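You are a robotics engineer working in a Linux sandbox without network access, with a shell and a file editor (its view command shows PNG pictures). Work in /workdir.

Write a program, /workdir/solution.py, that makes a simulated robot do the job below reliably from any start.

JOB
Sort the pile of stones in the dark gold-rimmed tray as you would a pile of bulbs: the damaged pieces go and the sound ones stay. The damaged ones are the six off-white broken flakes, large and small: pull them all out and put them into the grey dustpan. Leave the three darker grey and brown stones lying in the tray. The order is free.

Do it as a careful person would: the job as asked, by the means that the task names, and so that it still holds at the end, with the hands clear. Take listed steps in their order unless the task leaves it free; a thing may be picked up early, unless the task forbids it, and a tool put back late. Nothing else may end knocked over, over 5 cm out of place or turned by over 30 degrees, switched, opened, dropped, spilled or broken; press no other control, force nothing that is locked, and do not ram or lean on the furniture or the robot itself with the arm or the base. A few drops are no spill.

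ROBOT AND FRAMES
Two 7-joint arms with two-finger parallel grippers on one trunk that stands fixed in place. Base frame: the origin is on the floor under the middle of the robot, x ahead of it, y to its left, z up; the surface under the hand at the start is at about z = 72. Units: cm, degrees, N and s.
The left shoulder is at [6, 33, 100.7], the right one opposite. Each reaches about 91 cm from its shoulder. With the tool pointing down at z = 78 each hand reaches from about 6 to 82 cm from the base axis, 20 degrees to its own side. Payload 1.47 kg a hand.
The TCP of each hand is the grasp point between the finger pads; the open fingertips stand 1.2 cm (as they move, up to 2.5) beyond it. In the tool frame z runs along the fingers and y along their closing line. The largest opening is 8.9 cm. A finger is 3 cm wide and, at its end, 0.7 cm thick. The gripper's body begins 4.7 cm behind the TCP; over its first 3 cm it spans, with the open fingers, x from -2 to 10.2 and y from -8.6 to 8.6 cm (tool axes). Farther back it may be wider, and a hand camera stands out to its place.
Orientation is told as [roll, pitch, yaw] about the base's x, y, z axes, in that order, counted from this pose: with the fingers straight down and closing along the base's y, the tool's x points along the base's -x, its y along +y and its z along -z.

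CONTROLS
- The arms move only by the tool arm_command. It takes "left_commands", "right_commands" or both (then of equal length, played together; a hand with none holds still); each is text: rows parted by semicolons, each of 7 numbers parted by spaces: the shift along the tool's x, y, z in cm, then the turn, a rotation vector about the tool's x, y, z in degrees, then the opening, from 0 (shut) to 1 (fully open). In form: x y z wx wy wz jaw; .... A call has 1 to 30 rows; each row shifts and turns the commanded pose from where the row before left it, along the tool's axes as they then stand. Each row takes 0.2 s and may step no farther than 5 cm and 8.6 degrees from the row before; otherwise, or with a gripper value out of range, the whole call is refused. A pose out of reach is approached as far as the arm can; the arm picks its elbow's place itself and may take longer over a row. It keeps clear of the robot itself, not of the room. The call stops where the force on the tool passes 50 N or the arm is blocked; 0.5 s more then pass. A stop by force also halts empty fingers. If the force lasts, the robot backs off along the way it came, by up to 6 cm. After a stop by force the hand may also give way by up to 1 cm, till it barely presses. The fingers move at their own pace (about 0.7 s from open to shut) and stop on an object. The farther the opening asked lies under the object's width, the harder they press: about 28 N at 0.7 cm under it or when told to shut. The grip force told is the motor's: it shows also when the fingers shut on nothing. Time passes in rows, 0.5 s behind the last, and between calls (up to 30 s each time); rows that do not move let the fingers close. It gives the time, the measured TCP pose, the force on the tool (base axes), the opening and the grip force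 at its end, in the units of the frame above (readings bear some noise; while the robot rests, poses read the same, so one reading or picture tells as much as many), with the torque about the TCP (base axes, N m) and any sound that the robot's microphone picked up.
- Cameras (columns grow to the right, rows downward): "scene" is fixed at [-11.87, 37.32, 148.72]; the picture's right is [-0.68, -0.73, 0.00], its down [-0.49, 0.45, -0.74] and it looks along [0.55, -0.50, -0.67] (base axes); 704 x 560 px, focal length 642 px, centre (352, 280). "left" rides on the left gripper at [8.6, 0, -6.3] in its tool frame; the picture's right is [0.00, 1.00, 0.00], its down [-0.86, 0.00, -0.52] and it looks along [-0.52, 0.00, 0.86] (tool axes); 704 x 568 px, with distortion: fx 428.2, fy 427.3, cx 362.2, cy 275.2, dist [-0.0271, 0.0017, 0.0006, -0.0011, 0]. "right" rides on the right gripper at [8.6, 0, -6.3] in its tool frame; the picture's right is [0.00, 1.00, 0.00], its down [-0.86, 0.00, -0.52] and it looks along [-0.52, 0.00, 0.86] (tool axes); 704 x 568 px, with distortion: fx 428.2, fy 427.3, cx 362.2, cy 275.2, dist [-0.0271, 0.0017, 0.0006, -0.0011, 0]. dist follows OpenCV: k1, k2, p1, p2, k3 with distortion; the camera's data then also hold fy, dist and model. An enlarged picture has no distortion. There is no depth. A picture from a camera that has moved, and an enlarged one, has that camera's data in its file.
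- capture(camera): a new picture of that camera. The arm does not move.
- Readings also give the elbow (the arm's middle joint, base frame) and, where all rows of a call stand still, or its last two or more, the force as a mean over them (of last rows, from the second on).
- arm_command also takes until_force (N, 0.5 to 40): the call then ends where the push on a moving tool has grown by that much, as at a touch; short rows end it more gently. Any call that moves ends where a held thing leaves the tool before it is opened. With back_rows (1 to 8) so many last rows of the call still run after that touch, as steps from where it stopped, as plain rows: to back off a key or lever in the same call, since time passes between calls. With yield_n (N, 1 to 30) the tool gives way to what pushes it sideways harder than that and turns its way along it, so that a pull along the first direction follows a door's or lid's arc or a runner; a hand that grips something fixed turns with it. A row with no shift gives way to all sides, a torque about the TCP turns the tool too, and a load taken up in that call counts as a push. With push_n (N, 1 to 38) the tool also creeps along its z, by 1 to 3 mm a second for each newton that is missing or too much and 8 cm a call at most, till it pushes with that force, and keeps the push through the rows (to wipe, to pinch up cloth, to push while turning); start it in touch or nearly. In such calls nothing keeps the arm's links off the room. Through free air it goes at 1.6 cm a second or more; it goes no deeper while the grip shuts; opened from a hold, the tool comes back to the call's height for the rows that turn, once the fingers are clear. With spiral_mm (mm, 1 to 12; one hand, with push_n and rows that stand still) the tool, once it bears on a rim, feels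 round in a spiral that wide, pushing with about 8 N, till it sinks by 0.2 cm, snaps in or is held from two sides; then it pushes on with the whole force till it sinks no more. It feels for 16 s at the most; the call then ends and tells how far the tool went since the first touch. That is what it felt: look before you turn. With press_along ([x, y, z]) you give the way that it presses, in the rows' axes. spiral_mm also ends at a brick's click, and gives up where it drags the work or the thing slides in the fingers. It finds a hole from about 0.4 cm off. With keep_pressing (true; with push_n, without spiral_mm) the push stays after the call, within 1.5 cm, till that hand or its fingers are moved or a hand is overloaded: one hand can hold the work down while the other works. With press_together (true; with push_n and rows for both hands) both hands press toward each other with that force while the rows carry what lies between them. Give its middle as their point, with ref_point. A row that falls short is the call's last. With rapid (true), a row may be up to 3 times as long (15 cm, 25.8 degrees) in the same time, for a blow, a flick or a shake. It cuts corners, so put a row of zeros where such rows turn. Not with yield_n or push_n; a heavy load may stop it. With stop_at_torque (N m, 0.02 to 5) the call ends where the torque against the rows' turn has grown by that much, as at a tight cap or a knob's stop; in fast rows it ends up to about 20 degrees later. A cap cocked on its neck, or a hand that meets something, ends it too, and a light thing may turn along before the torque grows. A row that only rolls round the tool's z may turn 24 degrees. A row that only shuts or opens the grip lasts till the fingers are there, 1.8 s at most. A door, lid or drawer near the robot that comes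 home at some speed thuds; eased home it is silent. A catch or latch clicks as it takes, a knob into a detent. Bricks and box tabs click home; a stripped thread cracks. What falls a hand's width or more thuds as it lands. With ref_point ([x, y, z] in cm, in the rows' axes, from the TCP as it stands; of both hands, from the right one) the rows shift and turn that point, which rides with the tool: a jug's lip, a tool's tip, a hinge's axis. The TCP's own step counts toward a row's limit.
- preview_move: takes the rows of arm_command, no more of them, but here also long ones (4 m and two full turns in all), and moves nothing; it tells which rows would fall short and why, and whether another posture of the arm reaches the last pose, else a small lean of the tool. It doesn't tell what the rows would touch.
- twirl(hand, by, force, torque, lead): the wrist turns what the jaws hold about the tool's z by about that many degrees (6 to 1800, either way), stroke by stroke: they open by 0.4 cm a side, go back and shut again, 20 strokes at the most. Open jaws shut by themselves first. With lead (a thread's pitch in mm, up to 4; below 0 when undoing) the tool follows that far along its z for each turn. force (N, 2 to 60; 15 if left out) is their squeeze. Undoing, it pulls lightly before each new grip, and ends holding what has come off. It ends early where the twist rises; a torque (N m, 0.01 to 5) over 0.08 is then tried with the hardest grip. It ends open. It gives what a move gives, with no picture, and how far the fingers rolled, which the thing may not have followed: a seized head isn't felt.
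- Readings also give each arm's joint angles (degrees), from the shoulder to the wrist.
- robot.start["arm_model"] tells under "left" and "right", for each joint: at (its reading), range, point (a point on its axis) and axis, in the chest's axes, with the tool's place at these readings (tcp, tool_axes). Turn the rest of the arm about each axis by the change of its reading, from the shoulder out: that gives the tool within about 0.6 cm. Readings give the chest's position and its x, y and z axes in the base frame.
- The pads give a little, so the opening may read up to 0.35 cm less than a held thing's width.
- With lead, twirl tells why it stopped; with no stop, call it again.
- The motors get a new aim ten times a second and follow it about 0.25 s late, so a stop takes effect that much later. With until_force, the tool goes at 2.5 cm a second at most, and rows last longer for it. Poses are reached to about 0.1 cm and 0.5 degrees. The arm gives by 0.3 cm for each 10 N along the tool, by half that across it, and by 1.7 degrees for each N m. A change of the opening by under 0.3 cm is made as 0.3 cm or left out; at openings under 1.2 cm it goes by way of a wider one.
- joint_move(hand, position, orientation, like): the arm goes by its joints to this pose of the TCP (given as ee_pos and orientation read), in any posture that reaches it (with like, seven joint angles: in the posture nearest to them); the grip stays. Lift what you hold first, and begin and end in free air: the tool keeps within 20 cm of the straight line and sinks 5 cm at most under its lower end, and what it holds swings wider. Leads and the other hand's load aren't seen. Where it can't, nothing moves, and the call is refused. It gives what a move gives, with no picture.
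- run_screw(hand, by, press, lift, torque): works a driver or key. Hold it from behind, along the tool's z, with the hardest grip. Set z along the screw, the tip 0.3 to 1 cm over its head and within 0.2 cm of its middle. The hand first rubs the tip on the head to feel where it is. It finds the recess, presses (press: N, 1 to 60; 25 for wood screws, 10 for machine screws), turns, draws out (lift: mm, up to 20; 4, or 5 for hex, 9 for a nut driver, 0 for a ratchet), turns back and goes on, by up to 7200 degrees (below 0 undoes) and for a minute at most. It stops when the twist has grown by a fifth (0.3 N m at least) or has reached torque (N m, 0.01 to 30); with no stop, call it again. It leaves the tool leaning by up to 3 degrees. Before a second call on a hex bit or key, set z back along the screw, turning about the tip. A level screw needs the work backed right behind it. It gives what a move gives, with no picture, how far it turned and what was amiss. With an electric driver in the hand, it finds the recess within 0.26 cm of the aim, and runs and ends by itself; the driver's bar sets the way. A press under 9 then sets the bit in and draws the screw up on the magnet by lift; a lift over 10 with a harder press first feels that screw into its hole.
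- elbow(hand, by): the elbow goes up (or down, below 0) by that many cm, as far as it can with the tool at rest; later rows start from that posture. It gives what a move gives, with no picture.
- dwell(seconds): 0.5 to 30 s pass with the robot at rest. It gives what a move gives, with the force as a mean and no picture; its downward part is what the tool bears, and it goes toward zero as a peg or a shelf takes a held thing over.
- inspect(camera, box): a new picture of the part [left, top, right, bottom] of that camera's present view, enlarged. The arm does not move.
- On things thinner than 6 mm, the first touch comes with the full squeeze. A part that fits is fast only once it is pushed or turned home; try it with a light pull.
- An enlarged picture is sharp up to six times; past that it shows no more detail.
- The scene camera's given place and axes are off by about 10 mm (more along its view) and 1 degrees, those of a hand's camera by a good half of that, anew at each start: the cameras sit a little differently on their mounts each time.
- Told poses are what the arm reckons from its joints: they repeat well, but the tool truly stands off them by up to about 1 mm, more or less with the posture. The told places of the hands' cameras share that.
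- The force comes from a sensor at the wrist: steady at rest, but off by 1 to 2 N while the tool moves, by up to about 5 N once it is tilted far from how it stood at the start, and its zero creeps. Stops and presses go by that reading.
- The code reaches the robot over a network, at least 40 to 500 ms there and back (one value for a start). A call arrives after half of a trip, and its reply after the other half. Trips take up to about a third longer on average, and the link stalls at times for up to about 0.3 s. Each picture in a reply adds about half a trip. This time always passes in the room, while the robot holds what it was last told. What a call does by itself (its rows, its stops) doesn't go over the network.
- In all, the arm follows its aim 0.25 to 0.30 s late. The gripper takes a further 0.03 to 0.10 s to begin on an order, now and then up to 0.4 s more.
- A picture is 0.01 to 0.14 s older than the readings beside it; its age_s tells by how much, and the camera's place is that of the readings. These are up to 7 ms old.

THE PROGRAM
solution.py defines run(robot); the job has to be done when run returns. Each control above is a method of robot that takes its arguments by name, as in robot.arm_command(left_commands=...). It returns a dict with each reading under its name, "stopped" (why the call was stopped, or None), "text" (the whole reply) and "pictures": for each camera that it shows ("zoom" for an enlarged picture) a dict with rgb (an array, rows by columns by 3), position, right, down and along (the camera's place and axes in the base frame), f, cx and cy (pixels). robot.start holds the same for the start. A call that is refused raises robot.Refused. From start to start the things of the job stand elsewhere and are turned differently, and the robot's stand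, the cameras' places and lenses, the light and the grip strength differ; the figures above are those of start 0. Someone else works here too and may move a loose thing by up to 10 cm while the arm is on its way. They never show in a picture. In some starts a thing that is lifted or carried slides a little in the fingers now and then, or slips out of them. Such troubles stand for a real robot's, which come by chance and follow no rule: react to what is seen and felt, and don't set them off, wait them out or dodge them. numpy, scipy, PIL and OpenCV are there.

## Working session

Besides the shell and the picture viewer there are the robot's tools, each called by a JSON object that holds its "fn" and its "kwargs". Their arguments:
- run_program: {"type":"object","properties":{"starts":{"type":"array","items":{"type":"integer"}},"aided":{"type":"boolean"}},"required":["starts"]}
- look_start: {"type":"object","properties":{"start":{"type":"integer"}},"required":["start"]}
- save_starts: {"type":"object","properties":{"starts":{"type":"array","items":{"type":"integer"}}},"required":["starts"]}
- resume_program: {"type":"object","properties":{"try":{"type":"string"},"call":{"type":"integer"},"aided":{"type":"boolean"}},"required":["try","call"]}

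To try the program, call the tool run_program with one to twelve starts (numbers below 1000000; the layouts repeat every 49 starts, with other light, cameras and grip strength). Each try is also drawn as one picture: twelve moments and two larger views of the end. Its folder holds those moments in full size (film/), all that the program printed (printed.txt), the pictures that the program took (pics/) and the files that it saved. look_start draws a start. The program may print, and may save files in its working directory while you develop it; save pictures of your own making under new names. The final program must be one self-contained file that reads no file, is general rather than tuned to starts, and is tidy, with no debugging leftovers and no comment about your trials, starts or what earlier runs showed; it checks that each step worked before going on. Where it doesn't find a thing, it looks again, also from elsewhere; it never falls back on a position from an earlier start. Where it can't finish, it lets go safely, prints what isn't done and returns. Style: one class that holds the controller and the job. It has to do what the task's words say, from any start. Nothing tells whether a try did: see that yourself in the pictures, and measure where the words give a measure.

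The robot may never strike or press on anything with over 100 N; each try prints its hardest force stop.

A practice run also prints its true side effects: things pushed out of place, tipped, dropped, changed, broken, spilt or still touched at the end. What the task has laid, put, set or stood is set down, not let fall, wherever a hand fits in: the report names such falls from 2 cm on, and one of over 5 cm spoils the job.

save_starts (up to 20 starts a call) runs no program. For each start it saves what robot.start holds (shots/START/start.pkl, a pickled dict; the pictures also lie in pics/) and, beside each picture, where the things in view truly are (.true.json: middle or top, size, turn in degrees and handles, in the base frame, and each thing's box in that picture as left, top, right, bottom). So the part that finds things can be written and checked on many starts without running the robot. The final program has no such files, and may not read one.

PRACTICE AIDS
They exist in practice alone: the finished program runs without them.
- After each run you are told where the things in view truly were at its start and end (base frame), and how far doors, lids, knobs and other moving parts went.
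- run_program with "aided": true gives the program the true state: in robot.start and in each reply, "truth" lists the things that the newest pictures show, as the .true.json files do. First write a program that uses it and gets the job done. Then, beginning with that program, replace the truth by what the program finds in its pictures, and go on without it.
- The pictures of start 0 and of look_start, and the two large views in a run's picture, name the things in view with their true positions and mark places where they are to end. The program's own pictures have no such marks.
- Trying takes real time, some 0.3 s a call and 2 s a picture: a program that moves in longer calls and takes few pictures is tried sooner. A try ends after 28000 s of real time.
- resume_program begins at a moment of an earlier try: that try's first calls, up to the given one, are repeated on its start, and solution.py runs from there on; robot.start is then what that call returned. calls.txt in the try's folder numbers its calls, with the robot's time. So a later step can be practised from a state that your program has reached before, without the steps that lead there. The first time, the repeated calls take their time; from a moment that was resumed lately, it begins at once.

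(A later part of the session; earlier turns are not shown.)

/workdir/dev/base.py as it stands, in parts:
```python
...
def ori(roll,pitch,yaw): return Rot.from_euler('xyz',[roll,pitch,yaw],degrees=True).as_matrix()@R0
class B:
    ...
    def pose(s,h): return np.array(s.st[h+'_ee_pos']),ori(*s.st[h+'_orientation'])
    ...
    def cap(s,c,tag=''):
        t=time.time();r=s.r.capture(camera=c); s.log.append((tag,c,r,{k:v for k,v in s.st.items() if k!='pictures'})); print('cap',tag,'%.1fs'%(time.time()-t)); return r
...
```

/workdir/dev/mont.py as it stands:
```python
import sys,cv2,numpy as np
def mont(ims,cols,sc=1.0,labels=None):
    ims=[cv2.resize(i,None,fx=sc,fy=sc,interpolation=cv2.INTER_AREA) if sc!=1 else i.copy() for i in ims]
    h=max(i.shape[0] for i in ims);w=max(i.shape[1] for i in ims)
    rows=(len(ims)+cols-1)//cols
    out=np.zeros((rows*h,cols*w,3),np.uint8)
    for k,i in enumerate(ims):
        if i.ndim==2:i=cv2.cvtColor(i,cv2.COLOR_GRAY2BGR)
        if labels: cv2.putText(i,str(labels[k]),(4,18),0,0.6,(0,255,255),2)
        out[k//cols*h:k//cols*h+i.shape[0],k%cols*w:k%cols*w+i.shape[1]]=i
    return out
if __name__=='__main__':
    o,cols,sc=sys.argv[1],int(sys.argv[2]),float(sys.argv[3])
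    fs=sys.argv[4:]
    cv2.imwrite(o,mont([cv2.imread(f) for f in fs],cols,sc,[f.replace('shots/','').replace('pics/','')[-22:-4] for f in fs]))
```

```bash
cd /workdir && ls -R runs/004_start0 | head -60; cut -c1-330 runs/004_start0/printed.txt
```

```text
runs/004_start0:
calls.txt
film
film.png
log.pkl
pics
printed.txt
solution.py

runs/004_start0/film:
00_0s.png
01_5s.png
02_15s.png
03_22s.png
04_29s.png
05_45s.png
06_53s.png
07_63s.png
08_69s.png
09_75s.png
10_86s.png
11_86s.png

runs/004_start0/pics:
000_left.json
000_left.png
000_right.json
000_right.png
000_scene.json
000_scene.png
004_right.json
004_right.png
007_right.json
007_right.png
010_right.json
010_right.png
013_right.json
013_right.png
015_right.json
015_right.png
017_right.json
017_right.png
018_zoom.json
018_zoom.png
023_right.json
023_right.png
042_right.json
042_right.png
056_right.json
056_right.png
069_right.json
069_right.png
075_scene.json
075_scene.png
[{'name': 'plaster chip', 'centre': [54.1, 9.1, 74.3], 'size': [4.5, 2.5, 1.2], 'yaw': -99.0, 'tilt': 24, 'foot_top_z': [72.9, 75.8]}, {'name': 'dustpan', 'centre': [35.7, -27.9, 75.2], 'size': [34.3, 24.5, 6.4], 'yaw': 96.0, 'tilt': 0, 'foot_top_z': [72.0, 78.4], 'handles': [[36.9, -39.7, 76.9]]}, {'name': 'plaster chip', 'cent
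go [ 45  -5 100] -> [45.01, -4.97, 99.98] [0.0, 0.0, -0.1] F [-0.3, 0.1, -0.2] gap 8.89 0.1 q [46.9, 0.9, -11.3, 110.4, 0.2, 68.7, -144.3] t 1.4 None [] 1.3s
time_s: 1.4
left_ee_pos: [37.69, 26.87, 110.43]
left_orientation: [0.0, 0.1, 0.0]
left_contact_force: [-0.1, 0.0, -0.1]
left_wrist_torque: [0.01, -0.01, 0.0]
left_finger_gap: 8.89
left_grasp_force: 0.1
left_joint angles: [46.1, -33.4, -24.4, 121.4, -13.1, 89.7, -154.5]
left_elbow: [-0.9, 43.3, 127.81]
right_ee_pos: [45.01, -4.97, 99.98]
right_orientation: [0.0, 0.0, -0.1]
right_contact_force: [-0.3, 0.1, -0.2]
right_wrist_torque: [-0.01, -0.04, 0.02]
right_finger_gap: 8.89
right_grasp_force: 0.1
right_joint angles: [46.9, 0.9, -11.3, 110.4, 0.2, 68.7, -144.3]
right_elbow: [10.6, -29.6, 129.9]
right joints allow a turn about the tool's z of: [320.0, -30.0]
chest position: [-0.01, -0.01, 100.71]
chest axes: [[1.0, 0.0001, 0.0], [-0.0001, 1.0, 0.0], [0.0, 0.0, 1.0]]
dict_keys(['stopped', 'text', 'time_s', 'left_ee_pos', 'left_orientation', 'left_contact_force', 'left_wrist_torque', 'left_finger_gap', 'left_grasp_force', 'left_joint angles', 'left_elbow', 'right_ee_pos', 'right_orientation', 'right_contact_force', 'right_wrist_torque', 'right_finger_gap', 'right_grasp_force', 'right_joint an
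go [ 30  45 112] -> [29.96, 45.02, 111.97] [-0.2, -0.1, 0.0] F [-0.1, 0.0, -0.2] gap 8.89 0.1 q [49.3, -60.9, -35.2, 122.3, -32.2, 110.0, -161.9] t 3.2 None [] 1.4s
go [39. 13. 96.] -> [38.94, 13.08, 96.03] [-0.1, -0.1, -0.1] F [0.2, 0.0, 0.1] gap 8.89 0.2 q [55.6, 18.8, -1.3, 93.8, 0.3, 67.4, -125.6] t 4.9 None [] 2.0s
cap tray 1.8s
go [40.76  8.76 96.  ] -> [40.78, 8.68, 95.89] [0.3, 0.1, 45.6] F [0.0, 0.0, -0.2] gap 8.89 0.0 q [46.7, 14.4, 3.7, 100.3, -0.6, 65.5, -175.1] t 7.1 None [] 2.1s
cap tray 1.7s
go [45.  7. 96.] -> [44.34, 7.3, 95.98] [0.1, 0.0, 83.1] F [0.1, -0.1, 0.0] gap 8.89 0.0 q [-5.3, 83.8, 114.0, 90.3, -83.0, 113.9, -175.3] t 10.3 None [] 2.9s
cap tray 2.2s
go [40.76 17.24 96.  ] -> [40.84, 17.21, 96.04] [0.0, -0.2, -45.2] F [0.0, 0.1, 0.0] gap 8.89 0.1 q [11.9, 77.3, 106.4, 74.2, -81.8, 109.1, -45.5] t 15.5 None [] 4.9s
cap tray 2.3s
taken dict_keys(['stopped', 'text', 'taken', 'truth', 'pictures'])
go [49.13 13.   96.17] -> [47.25, 13.7, 96.17] [-1.8, 24.8, -10.2] F [-0.1, -0.2, -0.3] gap 8.89 0.2 q [29.9, 74.9, 104.2, 20.6, -73.7, 120.9, -108.6] t 17.7 None [] 2.3s
cap tray 1.8s
go [47.06 16.57 96.17] -> [47.19, 13.69, 96.16] [-2.0, 24.6, -9.8] F [-0.3, -0.2, -0.3] gap 8.89 0.1 q [31.1, 74.1, 101.2, 18.7, -71.7, 120.9, -110.0] t 18.9 None [] 1.3s
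cap tray 1.8s
{'position': array([ 41.97,  14.93, 105.51]), 'right': array([ 0.1551,  0.9874, -0.0318]), 'down': array([ 0.9819, -0.1505,  0.1149]), 'along': array([ 0.1088, -0.049 , -0.9929]), 'f': 1347.8, 'cx': 358.4, 'cy': 301.3, 'age_s': 0.021}
go [60 -8 85] -> [59.96, -8.04, 85.06] [-0.2, -0.1, -0.2] F [0.3, -0.3, -0.2] gap 8.89 0.0 q [-25.8, 89.1, 102.4, 88.9, -89.5, 102.6, -116.5] t 21.9 None [] 2.7s
go [60.  -8.  75.5] -> [60.02, -7.92, 75.54] [-0.1, -0.1, 0.0] F [0.0, 0.3, 0.0] gap 8.89 0.1 q [-27.3, 96.2, 95.0, 91.2, -96.2, 95.2, -116.8] t 23.3 None [] 2.2s
go [60.  -8.  75.5] -> [59.98, -7.94, 75.53] [0.1, -0.1, 0.0] F [0.2, 0.1, 0.0] gap 8.89 0.0 q [-27.6, 96.3, 95.0, 91.5, -96.3, 95.0, -116.7] t 24.2 None [] 1.0s
cap jaw1 1.4s
go [60.  -8.  72.5] -> [59.96, -7.99, 73.25] [0.0, -0.1, 0.0] F [0.2, 0.4, 0.5] gap 8.89 0.0 q [-27.7, 97.3, 92.7, 91.3, -97.3, 92.7, -116.9] t 28.8 stopped in row 18 (right hand): the force on the tool changed by as much as was asked; the commanded pose now lies on the row's line, as far along as the tool got [] 4.3s
time_s: 28.8
left_ee_pos: [29.97, 45.03, 111.97]
left_orientation: [0.0, 0.1, 0.0]
left_contact_force: [0.0, -0.4, 0.0]
left_wrist_torque: [0.06, 0.0, 0.01]
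left_finger_gap: 8.89
left_grasp_force: 0.1
left_joint angles: [49.4, -60.7, -35.2, 122.2, -32.3, 110.1, -161.9]
left_elbow: [-7.0, 52.8, 118.79]
right_ee_pos: [59.96, -7.99, 73.25]
right_orientation: [0.0, -0.1, 0.0]
right_contact_force: [0.2, 0.4, 0.5]
right_wrist_torque: [-0.05, 0.02, 0.0]
right_finger_gap: 8.89
right_grasp_force: 0.0
right_joint angles: [-27.7, 97.3, 92.7, 91.3, -97.3, 92.7, -116.9]
right_elbow: [34.2, -41.9, 97.2]
right joints allow a turn about the tool's z of: [290.0, -50.0]
chest position: [-0.01, -0.01, 100.71]
chest axes: [[1.0, 0.0, 0.0], [0.0, 1.0, 0.0], [0.0, 0.0, 1.0]]
stopped in row 18 (right hand): the force on the tool changed by as much as was asked; the commanded pose now lies on the row's line, as far along as the tool got
  dwell [-0.1, 0.0, 0.3]
go [60.  -8.  75.5] -> [59.97, -8.06, 75.48] [0.4, 0.4, 0.1] F [0.2, 0.3, -0.2] gap 8.89 0.1 q [-27.8, 95.3, 94.1, 91.1, -94.7, 94.0, -117.0] t 30.9 None [] 1.1s
go [60.  -8.  75.5] -> [60.05, -7.95, 75.51] [0.0, 0.0, 0.0] F [0.0, 0.2, -0.2] gap 7.6 0.1 q [-27.5, 95.1, 93.9, 91.1, -95.0, 94.0, -116.8] t 32.3 None [] 1.4s
go [60.  -8.  75.5] -> [59.96, -8.0, 75.53] [0.1, 0.0, 0.0] F [0.2, 0.1, -0.1] gap 7.6 0.1 q [-27.7, 95.1, 93.9, 91.4, -95.0, 93.9, -116.7] t 33.2 None [] 1.1s
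go [60.  -8.  72.5] -> [60.04, -8.04, 73.72] [0.0, 0.0, 0.0] F [0.2, 0.2, 0.5] gap 7.6 0.2 q [-27.7, 96.6, 92.8, 91.1, -96.6, 92.8, -116.9] t 37.1 stopped in row 16 (right hand): the force on the tool changed by as much as was asked; the commanded pose now lies on the row's line, as far along as the tool got [] 4.2s

  dwell [0.0, 0.1, 0.4]
go [60.  -8.  75.5] -> [59.9, -7.99, 75.48] [0.0, 0.0, 0.0] F [0.2, -0.1, -0.1] gap 7.6 0.1 q [-27.8, 94.9, 93.7, 91.6, -94.9, 93.8, -116.6] t 39.2 None [] 0.8s
go [60.  -8.  75.5] -> [60.08, -7.94, 75.51] [-0.1, -0.2, 0.0] F [0.0, 0.0, -0.2] gap 6.2 0.1 q [-27.5, 94.8, 93.7, 91.2, -94.9, 93.8, -116.7] t 40.7 None [] 1.2s
go [60.  -8.  75.5] -> [60.0, -8.05, 75.5] [-0.1, -0.2, 0.0] F [0.1, 0.1, 0.1] gap 6.2 0.0 q [-27.7, 94.8, 93.6, 91.5, -94.9, 93.7, -116.6] t 41.6 None [] 1.0s
go [60.  -8.  72.5] -> [59.99, -8.06, 74.09] [-0.1, -0.1, 0.0] F [0.0, -0.4, 0.8] gap 6.2 0.0 q [-27.8, 95.3, 92.1, 91.3, -95.4, 92.2, -116.7] t 44.9 stopped in row 13 (right hand): the force on the tool changed by as much as was asked; the commanded pose now lies on the row's line, as far along as the tool got [] 3.1s

  dwell [0.1, -0.4, 0.6]
go [60.  -8.  75.5] -> [60.04, -8.0, 75.51] [0.3, 0.2, 0.0] F [0.2, 0.0, -0.1] gap 6.2 0.1 q [-27.7, 94.1, 93.0, 91.0, -93.8, 92.9, -116.9] t 47.0 None [] 1.1s
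go [60.  -8.  75.5] -> [59.92, -7.97, 75.51] [-0.1, -0.2, 0.0] F [0.2, 0.0, -0.1] gap 4.88 0.1 q [-27.8, 93.9, 92.8, 91.6, -94.1, 92.9, -116.4] t 48.5 None [] 1.5s
go [60.  -8.  75.5] -> [60.06, -7.98, 75.51] [-0.1, -0.2, 0.0] F [0.2, -0.1, 0.2] gap 4.88 0.1 q [-27.6, 93.9, 92.8, 91.2, -94.0, 92.9, -116.6] t 49.4 None [] 1.1s
cap jaw0.55 1.2s
go [60.  -8.  72.5] -> [60.04, -7.98, 74.36] [-0.1, 0.2, 0.0] F [-0.1, -0.4, 0.6] gap 4.88 0.0 q [-27.5, 94.3, 91.6, 90.8, -94.2, 91.8, -116.8] t 52.5 stopped in row 10 (right hand): the force on the tool changed by as much as was asked; the commanded pose now lies on the row's line, as far along as the tool got [] 2.2s

  dwell [0.0, -0.3, 0.4]
go [60.  -8.  75.5] -> [59.96, -8.02, 75.61] [-0.1, 0.2, 0.0] F [0.0, 0.1, 0.0] gap 4.88 0.0 q [-27.6, 93.1, 92.3, 91.1, -93.0, 92.5, -116.7] t 55.4 None [] 1.6s
go [60.  -8.  75.5] -> [60.03, -7.95, 75.4] [-0.1, 0.2, 0.0] F [0.0, -0.1, -0.1] gap 3.59 0.0 q [-27.4, 93.2, 92.1, 90.8, -93.1, 92.3, -116.7] t 57.7 None [] 1.7s
go [60.  -8.  75.5] -> [59.99, -8.06, 75.49] [0.3, -0.2, 0.1] F [0.3, -0.1, 0.1] gap 3.59 0.0 q [-28.1, 93.2, 92.1, 91.7, -93.2, 91.9, -116.6] t 58.6 None [] 1.4s
go [60.  -8.  72.5] -> [59.97, -8.07, 74.48] [0.2, -0.1, 0.0] F [0.1, -0.2, 0.6] gap 3.59 0.1 q [-28.0, 93.5, 91.0, 91.5, -93.5, 90.8, -116.6] t 61.1 stopped in row 9 (right hand): the force on the tool changed by as much as was asked; the commanded pose now lies on the row's line, as far along as the tool got [] 2.6s

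  dwell [0.0, -0.3, 0.5]
go [60.  -8.  75.5] -> [60.02, -8.02, 75.57] [0.0, 0.0, 0.0] F [0.2, -0.1, 0.1] gap 3.59 0.1 q [-27.7, 92.4, 91.6, 91.1, -92.4, 91.6, -116.6] t 63.3 None [] 0.9s
go [60.  -8.  75.5] -> [60.04, -7.99, 75.45] [0.0, 0.1, 0.0] F [-0.1, 0.0, 0.0] gap 2.18 0.0 q [-27.6, 92.5, 91.5, 91.1, -92.4, 91.6, -116.7] t 64.4 None [] 1.4s
go [60.  -8.  75.5] -> [60.04, -7.99, 75.45] [0.0, 0.1, 0.0] F [-0.1, -0.1, -0.1] gap 2.18 0.0 q [-27.6, 92.5, 91.5, 91.1, -92.4, 91.6, -116.7] t 65.3 None [] 0.8s
cap jaw0.25 1.3s
go [60.  -8.  72.5] -> [60.0, -7.99, 74.58] [0.0, 0.0, 0.0] F [0.2, -0.1, 0.7] gap 2.18 0.0 q [-27.7, 92.9, 90.5, 91.1, -92.8, 90.6, -116.6] t 68.0 stopped in row 8 (right hand): the force on the tool changed by as much as was asked; the commanded pose now lies on the row's line, as far along as the tool got [] 1.7s

  dwell [-0.1, -0.1, 0.3]
go [60.  -8.  75.5] -> [59.95, -7.99, 75.43] [0.0, 0.0, 0.1] F [-0.2, -0.2, -0.1] gap 2.18 0.0 q [-27.7, 92.1, 91.0, 91.2, -92.0, 91.1, -116.6] t 70.1 None [] 1.5s
go [60.  -8.  75.5] -> [60.03, -7.99, 75.56] [-0.4, -0.3, 0.0] F [0.1, -0.1, -0.1] gap 1.09 0.0 q [-27.6, 91.7, 90.9, 91.3, -92.1, 91.1, -116.4] t 71.5 None [] 1.2s
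go [60.  -8.  75.5] -> [60.0, -8.0, 75.46] [0.0, 0.1, 0.0] F [-0.1, -0.1, -0.1] gap 1.09 0.0 q [-27.7, 91.9, 90.9, 91.1, -91.9, 91.0, -116.6] t 72.5 None [] 0.8s
go [60.  -8.  72.5] -> [59.97, -7.98, 74.54] [0.0, 0.0, 0.0] F [0.1, -0.2, 0.4] gap 1.09 0.1 q [-27.7, 92.3, 90.0, 91.1, -92.3, 90.1, -116.6] t 74.9 stopped in row 9 (right hand): the force on the tool changed by as much as was asked; the commanded pose now lies on the row's line, as far along as the tool got [] 2.0s

  dwell [0.0, 0.0, 0.0]
go [60.  -8.  75.5] -> [59.95, -8.0, 75.45] [0.0, 0.1, 0.1] F [0.1, 0.0, -0.2] gap 1.09 0.0 q [-27.7, 91.4, 90.5, 91.2, -91.4, 90.6, -116.5] t 77.0 None [] 0.8s
go [60.  -8.  75.5] -> [60.03, -8.06, 75.56] [0.3, -0.3, 0.1] F [0.1, -0.1, -0.2] gap 0.0 22.6 q [-28.2, 91.4, 90.6, 91.7, -91.5, 90.2, -116.5] t 78.5 None [] 1.3s
go [60.  -8.  75.5] -> [60.03, -7.92, 75.47] [-0.1, 0.1, -0.4] F [0.1, -0.2, -0.2] gap 0.0 23.0 q [-27.5, 91.3, 90.4, 90.9, -91.3, 90.5, -116.1] t 79.4 None [] 0.9s
cap jaw0 1.2s
go [60.  -8.  72.5] -> [60.02, -7.9, 74.49] [0.0, 0.0, 0.1] F [0.1, 0.0, 0.4] gap 0.0 22.2 q [-27.5, 91.8, 89.4, 90.9, -91.7, 89.5, -116.6] t 82.2 stopped in row 9 (right hand): the force on the tool changed by as much as was asked; the commanded pose now lies on the row's line, as far along as the tool got [] 2.2s

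  dwell [0.0, -0.3, -0.1]
go [60.  -8.  75.5] -> [59.97, -8.09, 75.43] [0.0, 0.0, 0.1] F [0.2, 0.0, -0.4] gap 0.0 22.5 q [-27.9, 90.8, 89.9, 91.3, -90.8, 90.0, -116.6] t 84.3 None [] 1.0s
go [60 -8 90] -> [60.04, -7.95, 90.07] [0.0, 0.0, -0.1] F [-0.2, -0.1, -0.3] gap 0.0 22.6 q [-25.2, 80.1, 100.8, 85.5, -80.7, 101.5, -117.8] t 85.9 None [] 1.6s
cap  1.4s
```

View /workdir/runs/004_start0/film.png

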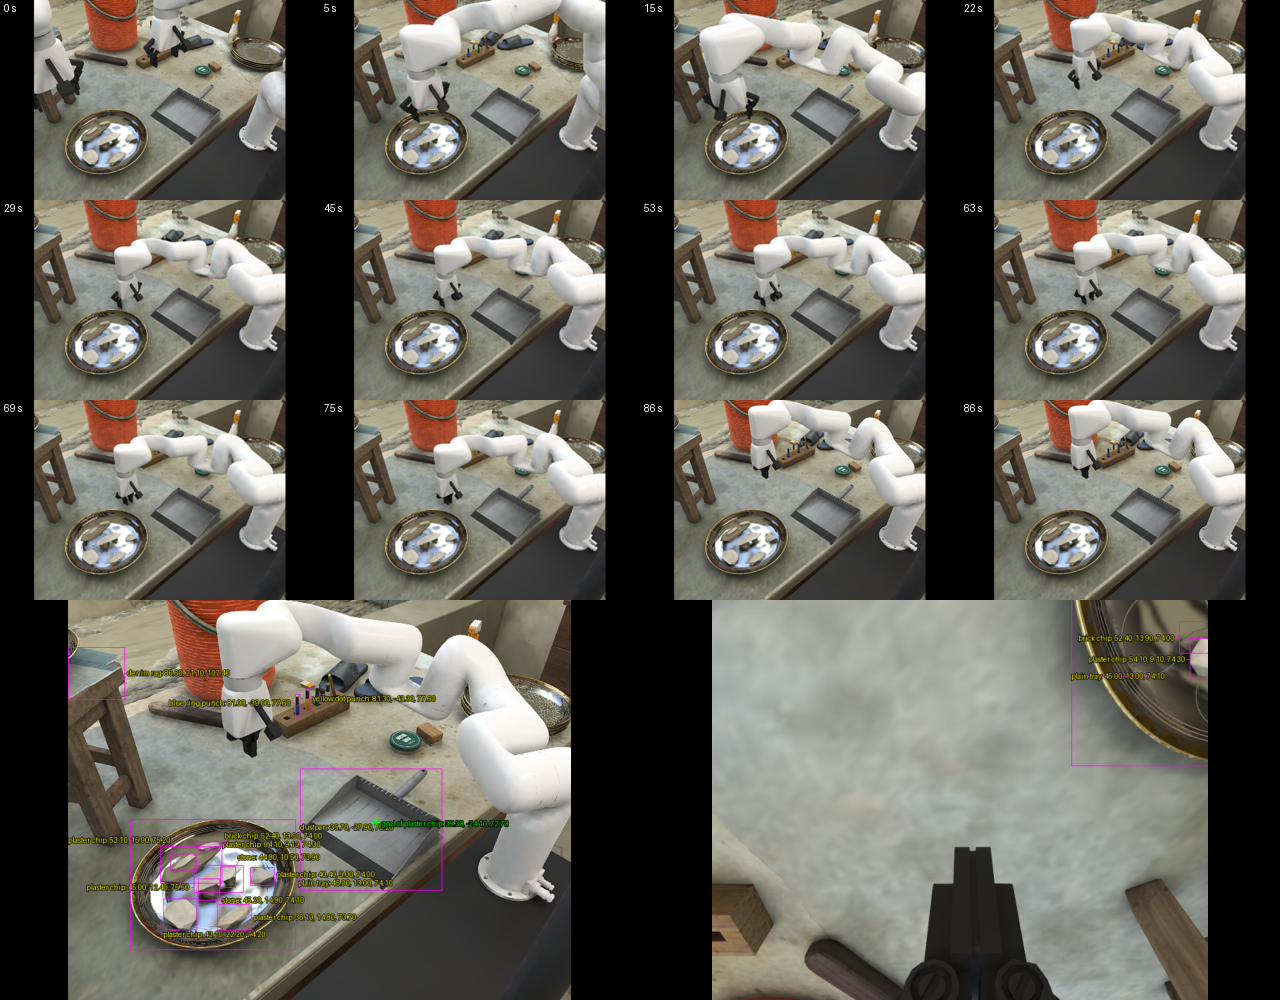

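```bash
cd /workdir && python3 dev/mont.py dev/m.png 3 0.9 runs/004_start0/pics/{004,007,010,013,015}_right.png runs/004_start0/pics/018_zoom.png;  python3 dev/mont.py dev/m2.png 2 1 runs/004_start0/pics/{023,042,056,069}_right.png
```

```text
(no output)
```

View /workdir/dev/m.png

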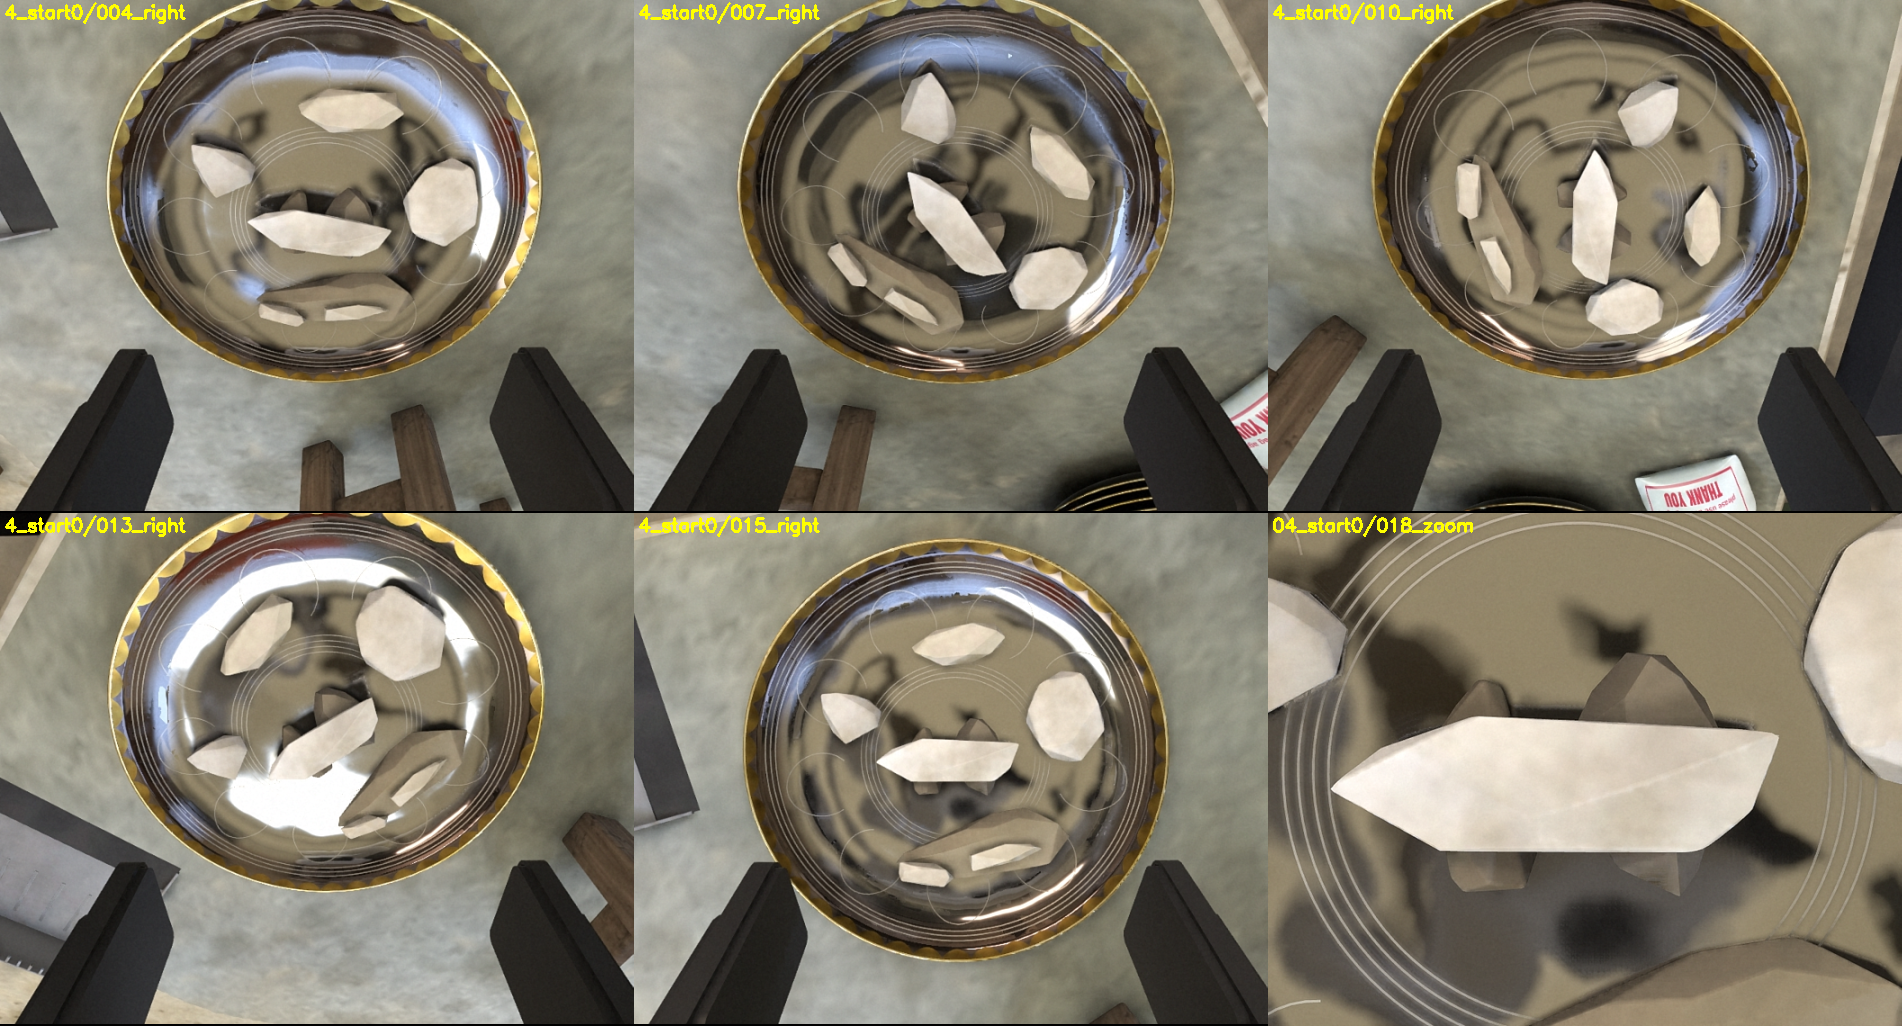

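View /workdir/dev/m2.png

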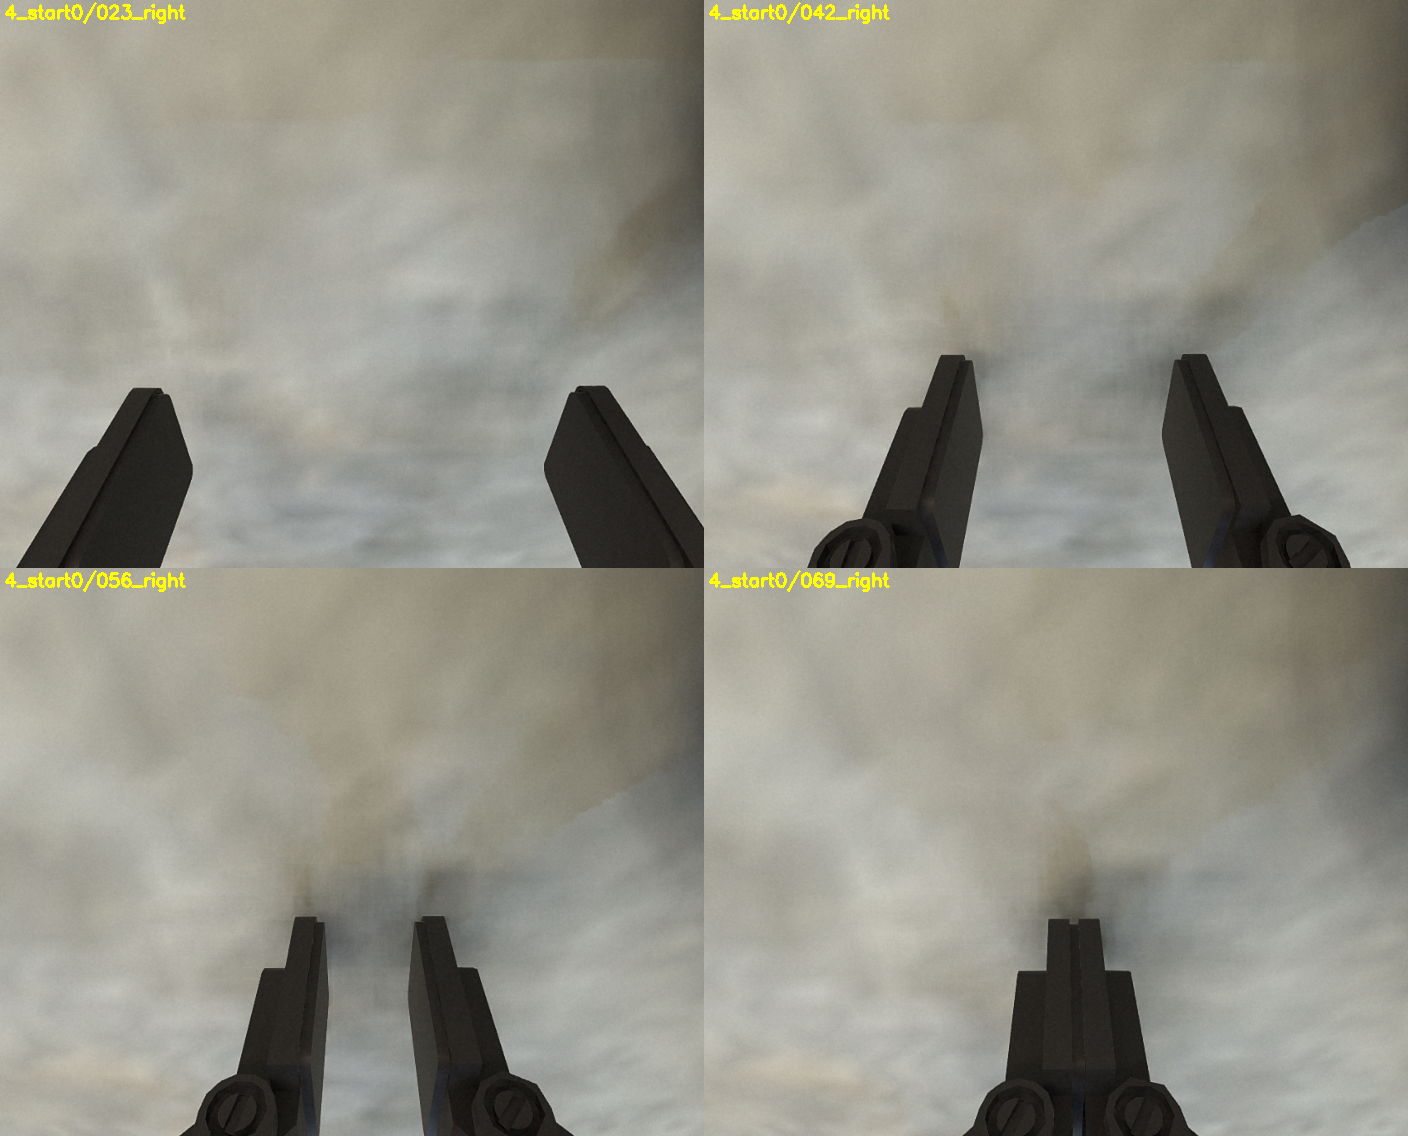

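```bash
cd /workdir && cat dev/base.py > solution.py; cat >> solution.py <<'E'
def ext(g): return np.sqrt(5.5**2-(g/2-.93)**2)-2.95
def run(robot):
    b=B(robot);h='right'
    last={}
    def truth():
        T=b.st['truth']
        for t in T:
            if 'size' not in t or t['centre'][2]>85 and t['name']=='plain tray':continue
            k=(t['name'],tuple(t['size']))
            v=np.array(t['centre']+[t['yaw'],t['tilt']])
            if k in last and (np.abs(v-last[k])>[.15,.15,.15,3,3]).any(): print('   MOVED',k,last[k],v)
            last[k]=v
        return T
    def go(*a,**k):
        b.go(*a,**k);truth();
        for l in b.st['text'].split('\n'):
            if 'sound' in l or 'heard' in l: print('   ',l)
        return b.st
    go('left',[28,48,112],ori(0,0,0))
    go(h,[45,-5,105],ori(0,0,-20))
    b.st['truth']=b.cap(h)['truth'];b.cap('scene');b.cap('left')
    go(h,[45,-5,95],ori(0,0,-90))
    keys=[(11.5,4.0,1.4),(6.0,1.8,1.0),(7.5,6.2,2.0),(7.5,3.0,1.2),(4.0,5.0,1.6),(4.5,2.5,1.2)]
    slots=[(3.5,0),(8,-6.5),(1,-6.5),(0,6.5),(8,6.5),(11,0)]
    for k,sl in zip(keys,slots):
      for attempt in range(3):
        print('=== FLAKE',k,attempt)
        for _ in range(3):
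            v=last[('plaster chip',k)].copy()
            w=min(k[:2]); yaw=v[3]+(90 if k[0]<k[1] else 0)
            az=np.degrees(np.arctan2(v[1]+33,v[0]-6))
            yaw=(yaw-(-165)+90)%180-90-165
            R=ori(0,0,yaw)
            d=np.hypot(v[0]-6,v[1]+33)
            if d>70:
                ax=np.array([np.sin(np.radians(az)),-np.cos(np.radians(az)),0])
                c=R[:,1]@ax
                lean=np.arcsin((d-70)/26)/c if abs(c)>.5 else 0
                R=Rot.from_rotvec(R[:,1]*lean).as_matrix()@R
                print('lean',np.degrees(lean))
            op=min(8.89,w+1.6)
            tip=np.array([v[0],v[1],v[2]-k[2]/2-.1])
            p=tip-R[:,2]*ext(w)
            go(h,[p[0],p[1],85],ori(0,0,-165),jaw=op/8.89)
            go(h,p+[0,0,3],R)
            if np.abs(last[('plaster chip',k)]-v).max()<.2:break
        st=go(h,p,R,step=.25,until_force=2.5)
        if st['stopped']:
            go(h,b.pose(h)[0]+[0,0,ext(w)-ext(op)+.08],R)
        b.st=robot.arm_command(right_commands='0 0 0 0 0 0 0;0 0 0 0 0 0 0');b.jaw[h]=0;truth()
        print('closed',b.st['right_finger_gap'],b.st['right_grasp_force'],b.st['right_contact_force'],b.st['right_ee_pos'],b.st['stopped'])
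        go(h,b.pose(h)[0]+[0,0,9],R,step=1.5)
        if b.st['right_finger_gap']<.5:continue
        def target():
            pv=last[('dustpan',(34.3,24.5,6.4))];a=np.radians(pv[3])
            return pv[:2]+np.array([[np.cos(a),-np.sin(a)],[np.sin(a),np.cos(a)]])@sl,(pv[3]+165+90)%180-90-165
        for _ in range(2):
            q,y=target(); st=go(h,[*q,84],ori(0,0,y),step=3)
            if st['stopped']:break
        if b.st['right_finger_gap']<.5 or st['stopped']:continue
        go(h,[*q,77.5],ori(0,0,y),step=2)
        go(h,[*q,73.5],ori(0,0,y),step=.25,until_force=2.5)
        g=b.st['right_finger_gap'];j=min(1,(g+1.2)/8.89);b.jaw[h]=j
        b.st=robot.arm_command(right_commands=f'0 0 0 0 0 0 {j};0 0 0 0 0 0 {j}');truth()
        go(h,[*q,85],ori(0,0,y),step=2)
        break
    b.cap(h)
E
```

```text
(no output)
```

{"fn": "run_program", "kwargs": {"starts": [0,1,2,3,4,5,6,7,9,10,11,12], "aided": true}}

```text
start 0: the program ran to its end; ended at 171 s after 88 calls; force stops 0; side effects: none; picture: runs/005_start0/film.png
truly, at the start (base frame, cm): plaster chip middle [54.1, 9.1, 74.3], turned -99.0 degrees; dustpan middle [35.7, -27.9, 75.2], turned 96.0 degrees; plaster chip middle [53.1, 15.9, 75.2], turned -90.0 degrees; plaster chip middle [45.0, 12.4, 75.5], turned -93.0 degrees; plaster chip middle [43.1, 22.2, 74.2], turned 0.0 degrees; plaster chip middle [36.1, 14.8, 73.7], turned -90.0 degrees; plaster chip middle [40.4, 5.0, 74.0], turned -30.0 degrees; stone middle [45.2, 14.9, 74.1], turned 0.0 degrees; stone middle [44.8, 10.5, 73.9], turned 0.0 degrees; plain tray middle [45.0, 13.0, 74.1], turned -90.0 degrees; brick chip middle [52.4, 13.9, 74.0], turned -90.0 degrees
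truly, at the end (base frame, cm): plaster chip middle [54.9, 8.9, 73.9], turned -115.0 degrees; dustpan middle [35.7, -27.9, 75.2], turned 96.0 degrees; plaster chip middle [41.4, -19.3, 72.9], turned -92.0 degrees; plaster chip middle [35.4, -24.3, 73.1], turned -76.0 degrees; plaster chip middle [43.8, 20.5, 74.1], turned 21.0 degrees; plaster chip middle [29.2, -28.6, 72.9], turned -88.0 degrees; plaster chip middle [28.4, -20.8, 73.2], turned 8.0 degrees; brick chip middle [51.8, 13.9, 74.0], turned -88.0 degrees; stone middle [44.8, 10.5, 73.9], turned 0.0 degrees; stone middle [45.4, 14.4, 74.1], turned 0.0 degrees; plain tray middle [45.0, 13.0, 74.1], turned -90.0 degrees; work stool middle [88.2, 27.2, 89.7], turned -62.0 degrees; denim rag middle [86.6, 21.1, 107.4], its own corners [[69.4, 25.3, 107.5], [83.3, 5.6, 106.8], [102.4, 18.6, 107.4], [92.2, 39.0, 107.5]], 100% lying open; knotted plastic bag middle [33.4, 64.5, 74.0]; plain tray middle [62.2, 68.7, 95.2], turned 36.0 degrees; plain tray middle [62.5, 69.4, 96.3], turned -72.0 degrees
2, 0.3] gap 4.13 0.0 q [23.6, 43.5, 24.2, 77.2, -18.4, 63.1, 34.9] t 149.6 None [] 2.4s
go [55.2   8.8  79.04] -> [55.17, 8.77, 79.01] [0.1, 0.0, -117.1] F [-0.3, -0.4, -0.6] gap 4.13 0.0 q [18.1, 50.6, 32.0, 79.1, -28.8, 58.4, -7.1] t 151.7 None [] 2.8s
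go [55.2   8.8  76.04] -> [55.23, 8.8, 76.79] [0.1, 0.1, -117.2] F [-0.3, -0.1, 0.2] gap 4.13 0.2 q [18.7, 52.7, 30.9, 79.2, -29.6, 56.1, -6.6] t 154.6 stopped in row 11 (right hand): the force on the tool changed by as much as was asked; the commanded pose now lies on the row's line, as far along as the tool got [] 3.1s
   MOVED ('plaster chip', (4.5, 2.5, 1.2)) [  55.2    8.8   74.2 -117.    13. ] [  55.2    8.8   73.9 -118.    11. ]
   MOVED ('brick chip', (15.0, 5.0, 1.6)) [ 52.6  14.   74.1 -91.    8. ] [ 52.   13.9  74.  -87.    5. ]
go [55.23  8.8  76.98] -> [55.24, 8.78, 76.98] [0.1, 0.1, -116.7] F [0.1, -0.4, 0.0] gap 4.13 0.1 q [18.6, 52.5, 31.1, 79.2, -29.5, 56.4, -7.2] t 155.5 None [] 0.9s
closed 0.0 16.1 [-0.1, -0.3, 0.1] [55.24, 8.79, 76.98] None
go [55.24  8.79 85.98] -> [55.19, 8.82, 85.98] [-0.4, -0.2, -117.2] F [0.0, -0.4, -0.4] gap 0.0 15.6 q [18.0, 45.6, 33.5, 75.5, -25.1, 66.6, -9.3] t 159.0 None [] 2.0s
=== FLAKE (4.5, 2.5, 1.2) 2
go [55.1  8.8 85. ] -> [55.28, 8.71, 85.05] [0.2, 0.0, -165.1] F [0.2, -0.6, 0.0] gap 4.13 0.0 q [23.9, 43.5, 23.9, 77.1, -18.4, 63.3, 35.3] t 160.9 None [] 2.6s
go [55.1   8.8  78.74] -> [55.01, 8.88, 78.77] [-0.1, 0.0, -115.8] F [-0.1, -0.4, 0.2] gap 4.13 0.0 q [18.1, 50.9, 32.1, 79.2, -28.9, 58.2, -8.2] t 163.2 None [] 2.1s
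go [55.1   8.8  75.74] -> [55.14, 8.85, 76.74] [-0.1, 0.0, -115.9] F [0.0, -0.3, 0.1] gap 4.13 0.0 q [18.6, 52.8, 31.1, 79.1, -29.5, 56.3, -7.9] t 166.2 stopped in row 11 (right hand): the force on the tool changed by as much as was asked; the commanded pose now lies on the row's line, as far along as the tool got [] 2.9s
go [55.14  8.85 76.93] -> [55.14, 8.85, 76.95] [-0.1, 0.0, -115.9] F [0.0, -0.3, -0.1] gap 4.13 0.2 q [18.6, 52.6, 31.2, 79.1, -29.5, 56.5, -8.0] t 167.1 None [] 1.1s
   MOVED ('plaster chip', (4.5, 2.5, 1.2)) [  55.1    8.8   73.9 -116.    11. ] [  54.9    8.9   73.9 -115.    11. ]
   MOVED ('brick chip', (15.0, 5.0, 1.6)) [ 51.8  13.9  74.  -87.    5. ] [ 51.8  13.9  74.  -88.    1. ]
closed 0.0 16.5 [0.1, -0.2, 0.1] [55.14, 8.85, 76.96] None
go [55.14  8.85 85.96] -> [55.04, 8.78, 86.01] [0.1, 0.2, -116.4] F [0.2, -0.3, -0.2] gap 0.0 15.7 q [17.7, 44.9, 33.6, 76.9, -25.4, 65.5, -9.7] t 170.4 None [] 2.5s
cap  2.1s

start 1: the program ran to its end; ended at 171 s after 94 calls; force stops 0; side effects: none; picture: runs/005_start1/film.png
truly, at the start (base frame, cm): plaster chip middle [54.1, 9.1, 74.3], turned -99.0 degrees; dustpan middle [52.7, -19.4, 75.2], turned 7.0 degrees; plaster chip middle [53.1, 15.9, 75.2], turned -90.0 degrees; plaster chip middle [45.0, 12.4, 75.5], turned -93.0 degrees; plaster chip middle [43.1, 22.2, 74.2], turned 0.0 degrees; plaster chip middle [36.1, 14.8, 73.7], turned -90.0 degrees; plaster chip middle [40.4, 5.0, 74.0], turned -30.0 degrees; stone middle [45.2, 14.9, 74.1], turned 0.0 degrees; plain tray middle [45.0, 13.0, 74.1], turned -90.0 degrees; stone middle [44.8, 10.5, 73.9], turned 0.0 degrees; brick chip middle [52.4, 13.9, 74.0], turned -90.0 degrees
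truly, at the end (base frame, cm): plaster chip middle [55.4, 8.7, 74.0], turned -121.0 degrees; dustpan middle [52.7, -19.4, 75.2], turned 7.0 degrees; plaster chip middle [61.4, -24.9, 72.9], turned 179.0 degrees; plaster chip middle [56.3, -19.0, 73.1], turned -165.0 degrees; plaster chip middle [44.0, 20.7, 74.1], turned 18.0 degrees; plaster chip middle [34.9, 14.8, 73.8], turned -107.0 degrees; plaster chip middle [59.7, -12.1, 73.2], turned -81.0 degrees; brick chip middle [52.5, 13.9, 74.0], turned -91.0 degrees; stone middle [44.8, 10.5, 73.9], turned 0.0 degrees; stone middle [45.4, 14.4, 74.1], turned -2.0 degrees; plain tray middle [45.0, 13.0, 74.1], turned -90.0 degrees; work stool middle [88.2, 27.2, 89.7], turned -62.0 degrees; denim rag middle [86.6, 21.1, 107.4], its own corners [[69.4, 25.3, 107.5], [83.3, 5.6, 106.8], [102.4, 18.6, 107.4], [92.2, 39.0, 107.5]], 100% lying open; knotted plastic bag middle [33.4, 64.5, 74.0]; plain tray middle [62.2, 68.7, 95.2], turned 36.0 degrees; plain tray middle [62.5, 69.4, 96.3], turned -72.0 degrees
OVED ('plaster chip', (4.5, 2.5, 1.2)) [  54.5    9.    74.3 -110.    22. ] [  55.4    8.7   74.  -121.    11. ]
closed 0.0 16.7 [-0.3, 0.1, 0.0] [54.46, 9.05, 77.35] None
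go [54.46  9.05 86.35] -> [54.45, 9.11, 86.4] [0.2, 0.2, -110.0] F [-0.4, 0.0, -0.1] gap 0.0 16.2 q [30.5, 40.0, 14.8, 78.4, -10.8, 62.6, -23.1] t 150.0 None [] 1.9s
=== FLAKE (4.5, 2.5, 1.2) 1
go [55.4  8.7 85. ] -> [55.42, 8.63, 85.03] [0.0, 0.0, -164.9] F [-0.2, 0.2, -0.1] gap 4.03 0.1 q [36.8, 41.2, 4.7, 77.5, -3.5, 61.4, 27.0] t 152.0 None [] 1.7s
go [55.4   8.7  78.84] -> [55.36, 8.77, 78.76] [0.2, -0.3, -121.1] F [-0.1, 0.3, -0.4] gap 4.03 0.0 q [31.5, 47.0, 12.3, 79.3, -11.2, 55.2, -12.4] t 154.0 None [] 1.4s
go [55.4   8.7  75.84] -> [55.37, 8.76, 76.92] [-0.3, 0.3, -120.5] F [-0.9, 0.0, 0.2] gap 4.03 0.2 q [31.1, 48.5, 12.4, 80.0, -11.2, 52.5, -13.2] t 156.5 stopped in row 10 (right hand): the force on the tool changed by as much as was asked; the commanded pose now lies on the row's line, as far along as the tool got [] 2.8s
go [55.37  8.76 77.11] -> [55.49, 8.71, 77.12] [0.1, -0.2, -121.1] F [-0.4, 0.1, -0.1] gap 4.03 0.0 q [31.6, 48.6, 12.0, 79.2, -11.4, 53.5, -12.5] t 157.4 None [] 0.8s
closed 0.0 20.3 [-0.3, 0.1, -0.1] [55.46, 8.71, 77.11] None
go [55.46  8.71 86.11] -> [55.45, 8.68, 86.19] [0.1, -0.2, -121.1] F [-0.2, 0.3, 0.0] gap 0.0 20.7 q [31.1, 41.4, 13.2, 76.1, -9.9, 63.7, -13.4] t 160.6 None [] 1.7s
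=== FLAKE (4.5, 2.5, 1.2) 2
go [55.4  8.7 85. ] -> [55.36, 8.71, 84.88] [-0.2, -0.1, -165.0] F [-0.5, 0.1, -0.2] gap 4.13 0.0 q [36.4, 41.4, 5.4, 77.5, -3.8, 61.3, 27.3] t 162.4 None [] 1.3s
go [55.4   8.7  78.84] -> [55.45, 8.68, 78.88] [0.0, 0.1, -121.2] F [-0.2, 0.3, 0.3] gap 4.13 0.0 q [30.8, 46.8, 12.9, 79.6, -11.4, 54.8, -12.4] t 164.3 None [] 2.4s
go [55.4   8.7  75.84] -> [55.38, 8.74, 76.94] [0.0, 0.1, -120.8] F [-0.9, 0.2, 0.1] gap 4.13 0.1 q [31.0, 48.6, 12.7, 79.8, -11.8, 52.9, -12.5] t 167.0 stopped in row 11 (right hand): the force on the tool changed by as much as was asked; the commanded pose now lies on the row's line, as far along as the tool got [] 2.6s
go [55.38  8.74 77.13] -> [55.49, 8.67, 77.2] [0.0, 0.1, -120.9] F [-0.5, 0.1, -0.2] gap 4.13 0.1 q [30.9, 48.5, 12.7, 79.7, -11.8, 53.1, -12.6] t 167.8 None [] 1.0s
closed 0.0 15.9 [-0.5, 0.1, -0.3] [55.48, 8.68, 77.19] None
go [55.48  8.68 86.19] -> [55.43, 8.68, 86.1] [-0.1, -0.3, -121.3] F [-0.6, -0.2, -0.2] gap 0.0 15.8 q [30.7, 41.7, 13.8, 75.9, -10.2, 63.9, -13.0] t 171.1 None [] 1.6s
cap  2.7s

start 2: the program ran to its end; ended at 187 s after 88 calls; force stops 0; side effects: none; picture: runs/005_start2/film.png
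truly, at the start (base frame, cm): plaster chip middle [54.1, 4.1, 74.3], turned -99.0 degrees; dustpan middle [49.5, -33.1, 75.2], turned -116.0 degrees; plaster chip middle [53.1, 10.9, 75.2], turned -90.0 degrees; plaster chip middle [45.0, 7.4, 75.5], turned -93.0 degrees; plaster chip middle [43.1, 17.2, 74.2], turned 0.0 degrees; plaster chip middle [36.1, 9.8, 73.7], turned -90.0 degrees; plaster chip middle [40.4, 0.0, 74.0], turned -30.0 degrees; stone middle [45.2, 9.9, 74.1], turned 0.0 degrees; plain tray middle [45.0, 8.0, 74.1], turned -90.0 degrees; brick chip middle [52.4, 8.9, 74.0], turned -90.0 degrees; stone middle [44.8, 5.5, 73.9], turned 0.0 degrees
truly, at the end (base frame, cm): plaster chip middle [55.3, 3.5, 74.0], turned -111.0 degrees; dustpan middle [49.5, -33.1, 75.2], turned -116.0 degrees; plaster chip middle [40.3, -37.5, 72.9], turned -125.0 degrees; plaster chip middle [48.1, -36.2, 73.1], turned -108.0 degrees; plaster chip middle [43.4, 15.8, 74.1], turned 19.0 degrees; plaster chip middle [55.3, -36.0, 72.9], turned -120.0 degrees; plaster chip middle [51.7, -43.3, 73.2], turned -24.0 degrees; brick chip middle [52.6, 8.9, 74.1], turned -93.0 degrees; stone middle [44.8, 5.5, 73.9], turned 0.0 degrees; stone middle [45.4, 9.5, 74.1], turned -2.0 degrees; plain tray middle [45.0, 8.0, 74.1], turned -90.0 degrees; work stool middle [88.2, 22.2, 89.7], turned -62.0 degrees; knotted plastic bag middle [33.4, 59.5, 74.0]; denim rag middle [86.6, 16.1, 107.4], its own corners [[69.4, 20.3, 107.5], [83.3, 0.6, 106.8], [102.4, 13.6, 107.4], [92.2, 34.0, 107.5]], 100% lying open; plain tray middle [62.2, 63.7, 95.2], turned 36.0 degrees; plain tray middle [62.5, 64.4, 96.3], turned -72.0 degrees
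109.0] F [-0.2, -0.1, -0.4] gap 0.0 11.9 q [47.4, 33.2, -12.7, 89.4, 8.4, 58.2, -38.7] t 161.0 None [] 2.3s
=== FLAKE (4.5, 2.5, 1.2) 1
go [55.2  3.6 85. ] -> [55.19, 3.64, 84.99] [-0.2, -0.1, -165.1] F [-0.1, 0.0, -0.3] gap 4.12 0.1 q [54.7, 36.6, -23.3, 88.5, 16.3, 58.4, 12.0] t 163.5 None [] 2.4s
go [55.2   3.6  79.04] -> [55.22, 3.58, 79.04] [0.0, -0.4, -111.1] F [0.0, 0.2, 0.3] gap 4.12 0.1 q [45.4, 40.1, -10.9, 90.6, 8.8, 50.4, -37.5] t 165.9 None [] 3.1s
go [55.2   3.6  76.04] -> [55.22, 3.55, 76.9] [0.3, -0.1, -111.0] F [-0.5, -0.2, 0.7] gap 4.12 0.1 q [46.0, 42.1, -11.5, 91.3, 10.1, 47.6, -38.4] t 168.9 stopped in row 11 (right hand): the force on the tool changed by as much as was asked; the commanded pose now lies on the row's line, as far along as the tool got [] 2.8s
   MOVED ('plaster chip', (4.5, 2.5, 1.2)) [  55.2    3.6   74.2 -111.    13. ] [  55.1    3.6   74.2 -112.     9. ]
go [55.22  3.55 77.09] -> [55.21, 3.55, 77.11] [-0.1, 0.2, -111.0] F [-0.2, -0.2, 0.0] gap 4.12 0.1 q [45.7, 41.8, -11.2, 91.4, 10.4, 47.7, -38.8] t 170.0 None [] 1.3s
   MOVED ('plaster chip', (4.5, 2.5, 1.2)) [  55.2    3.6   74.2 -112.    11. ] [  55.3    3.5   74.  -111.    11. ]
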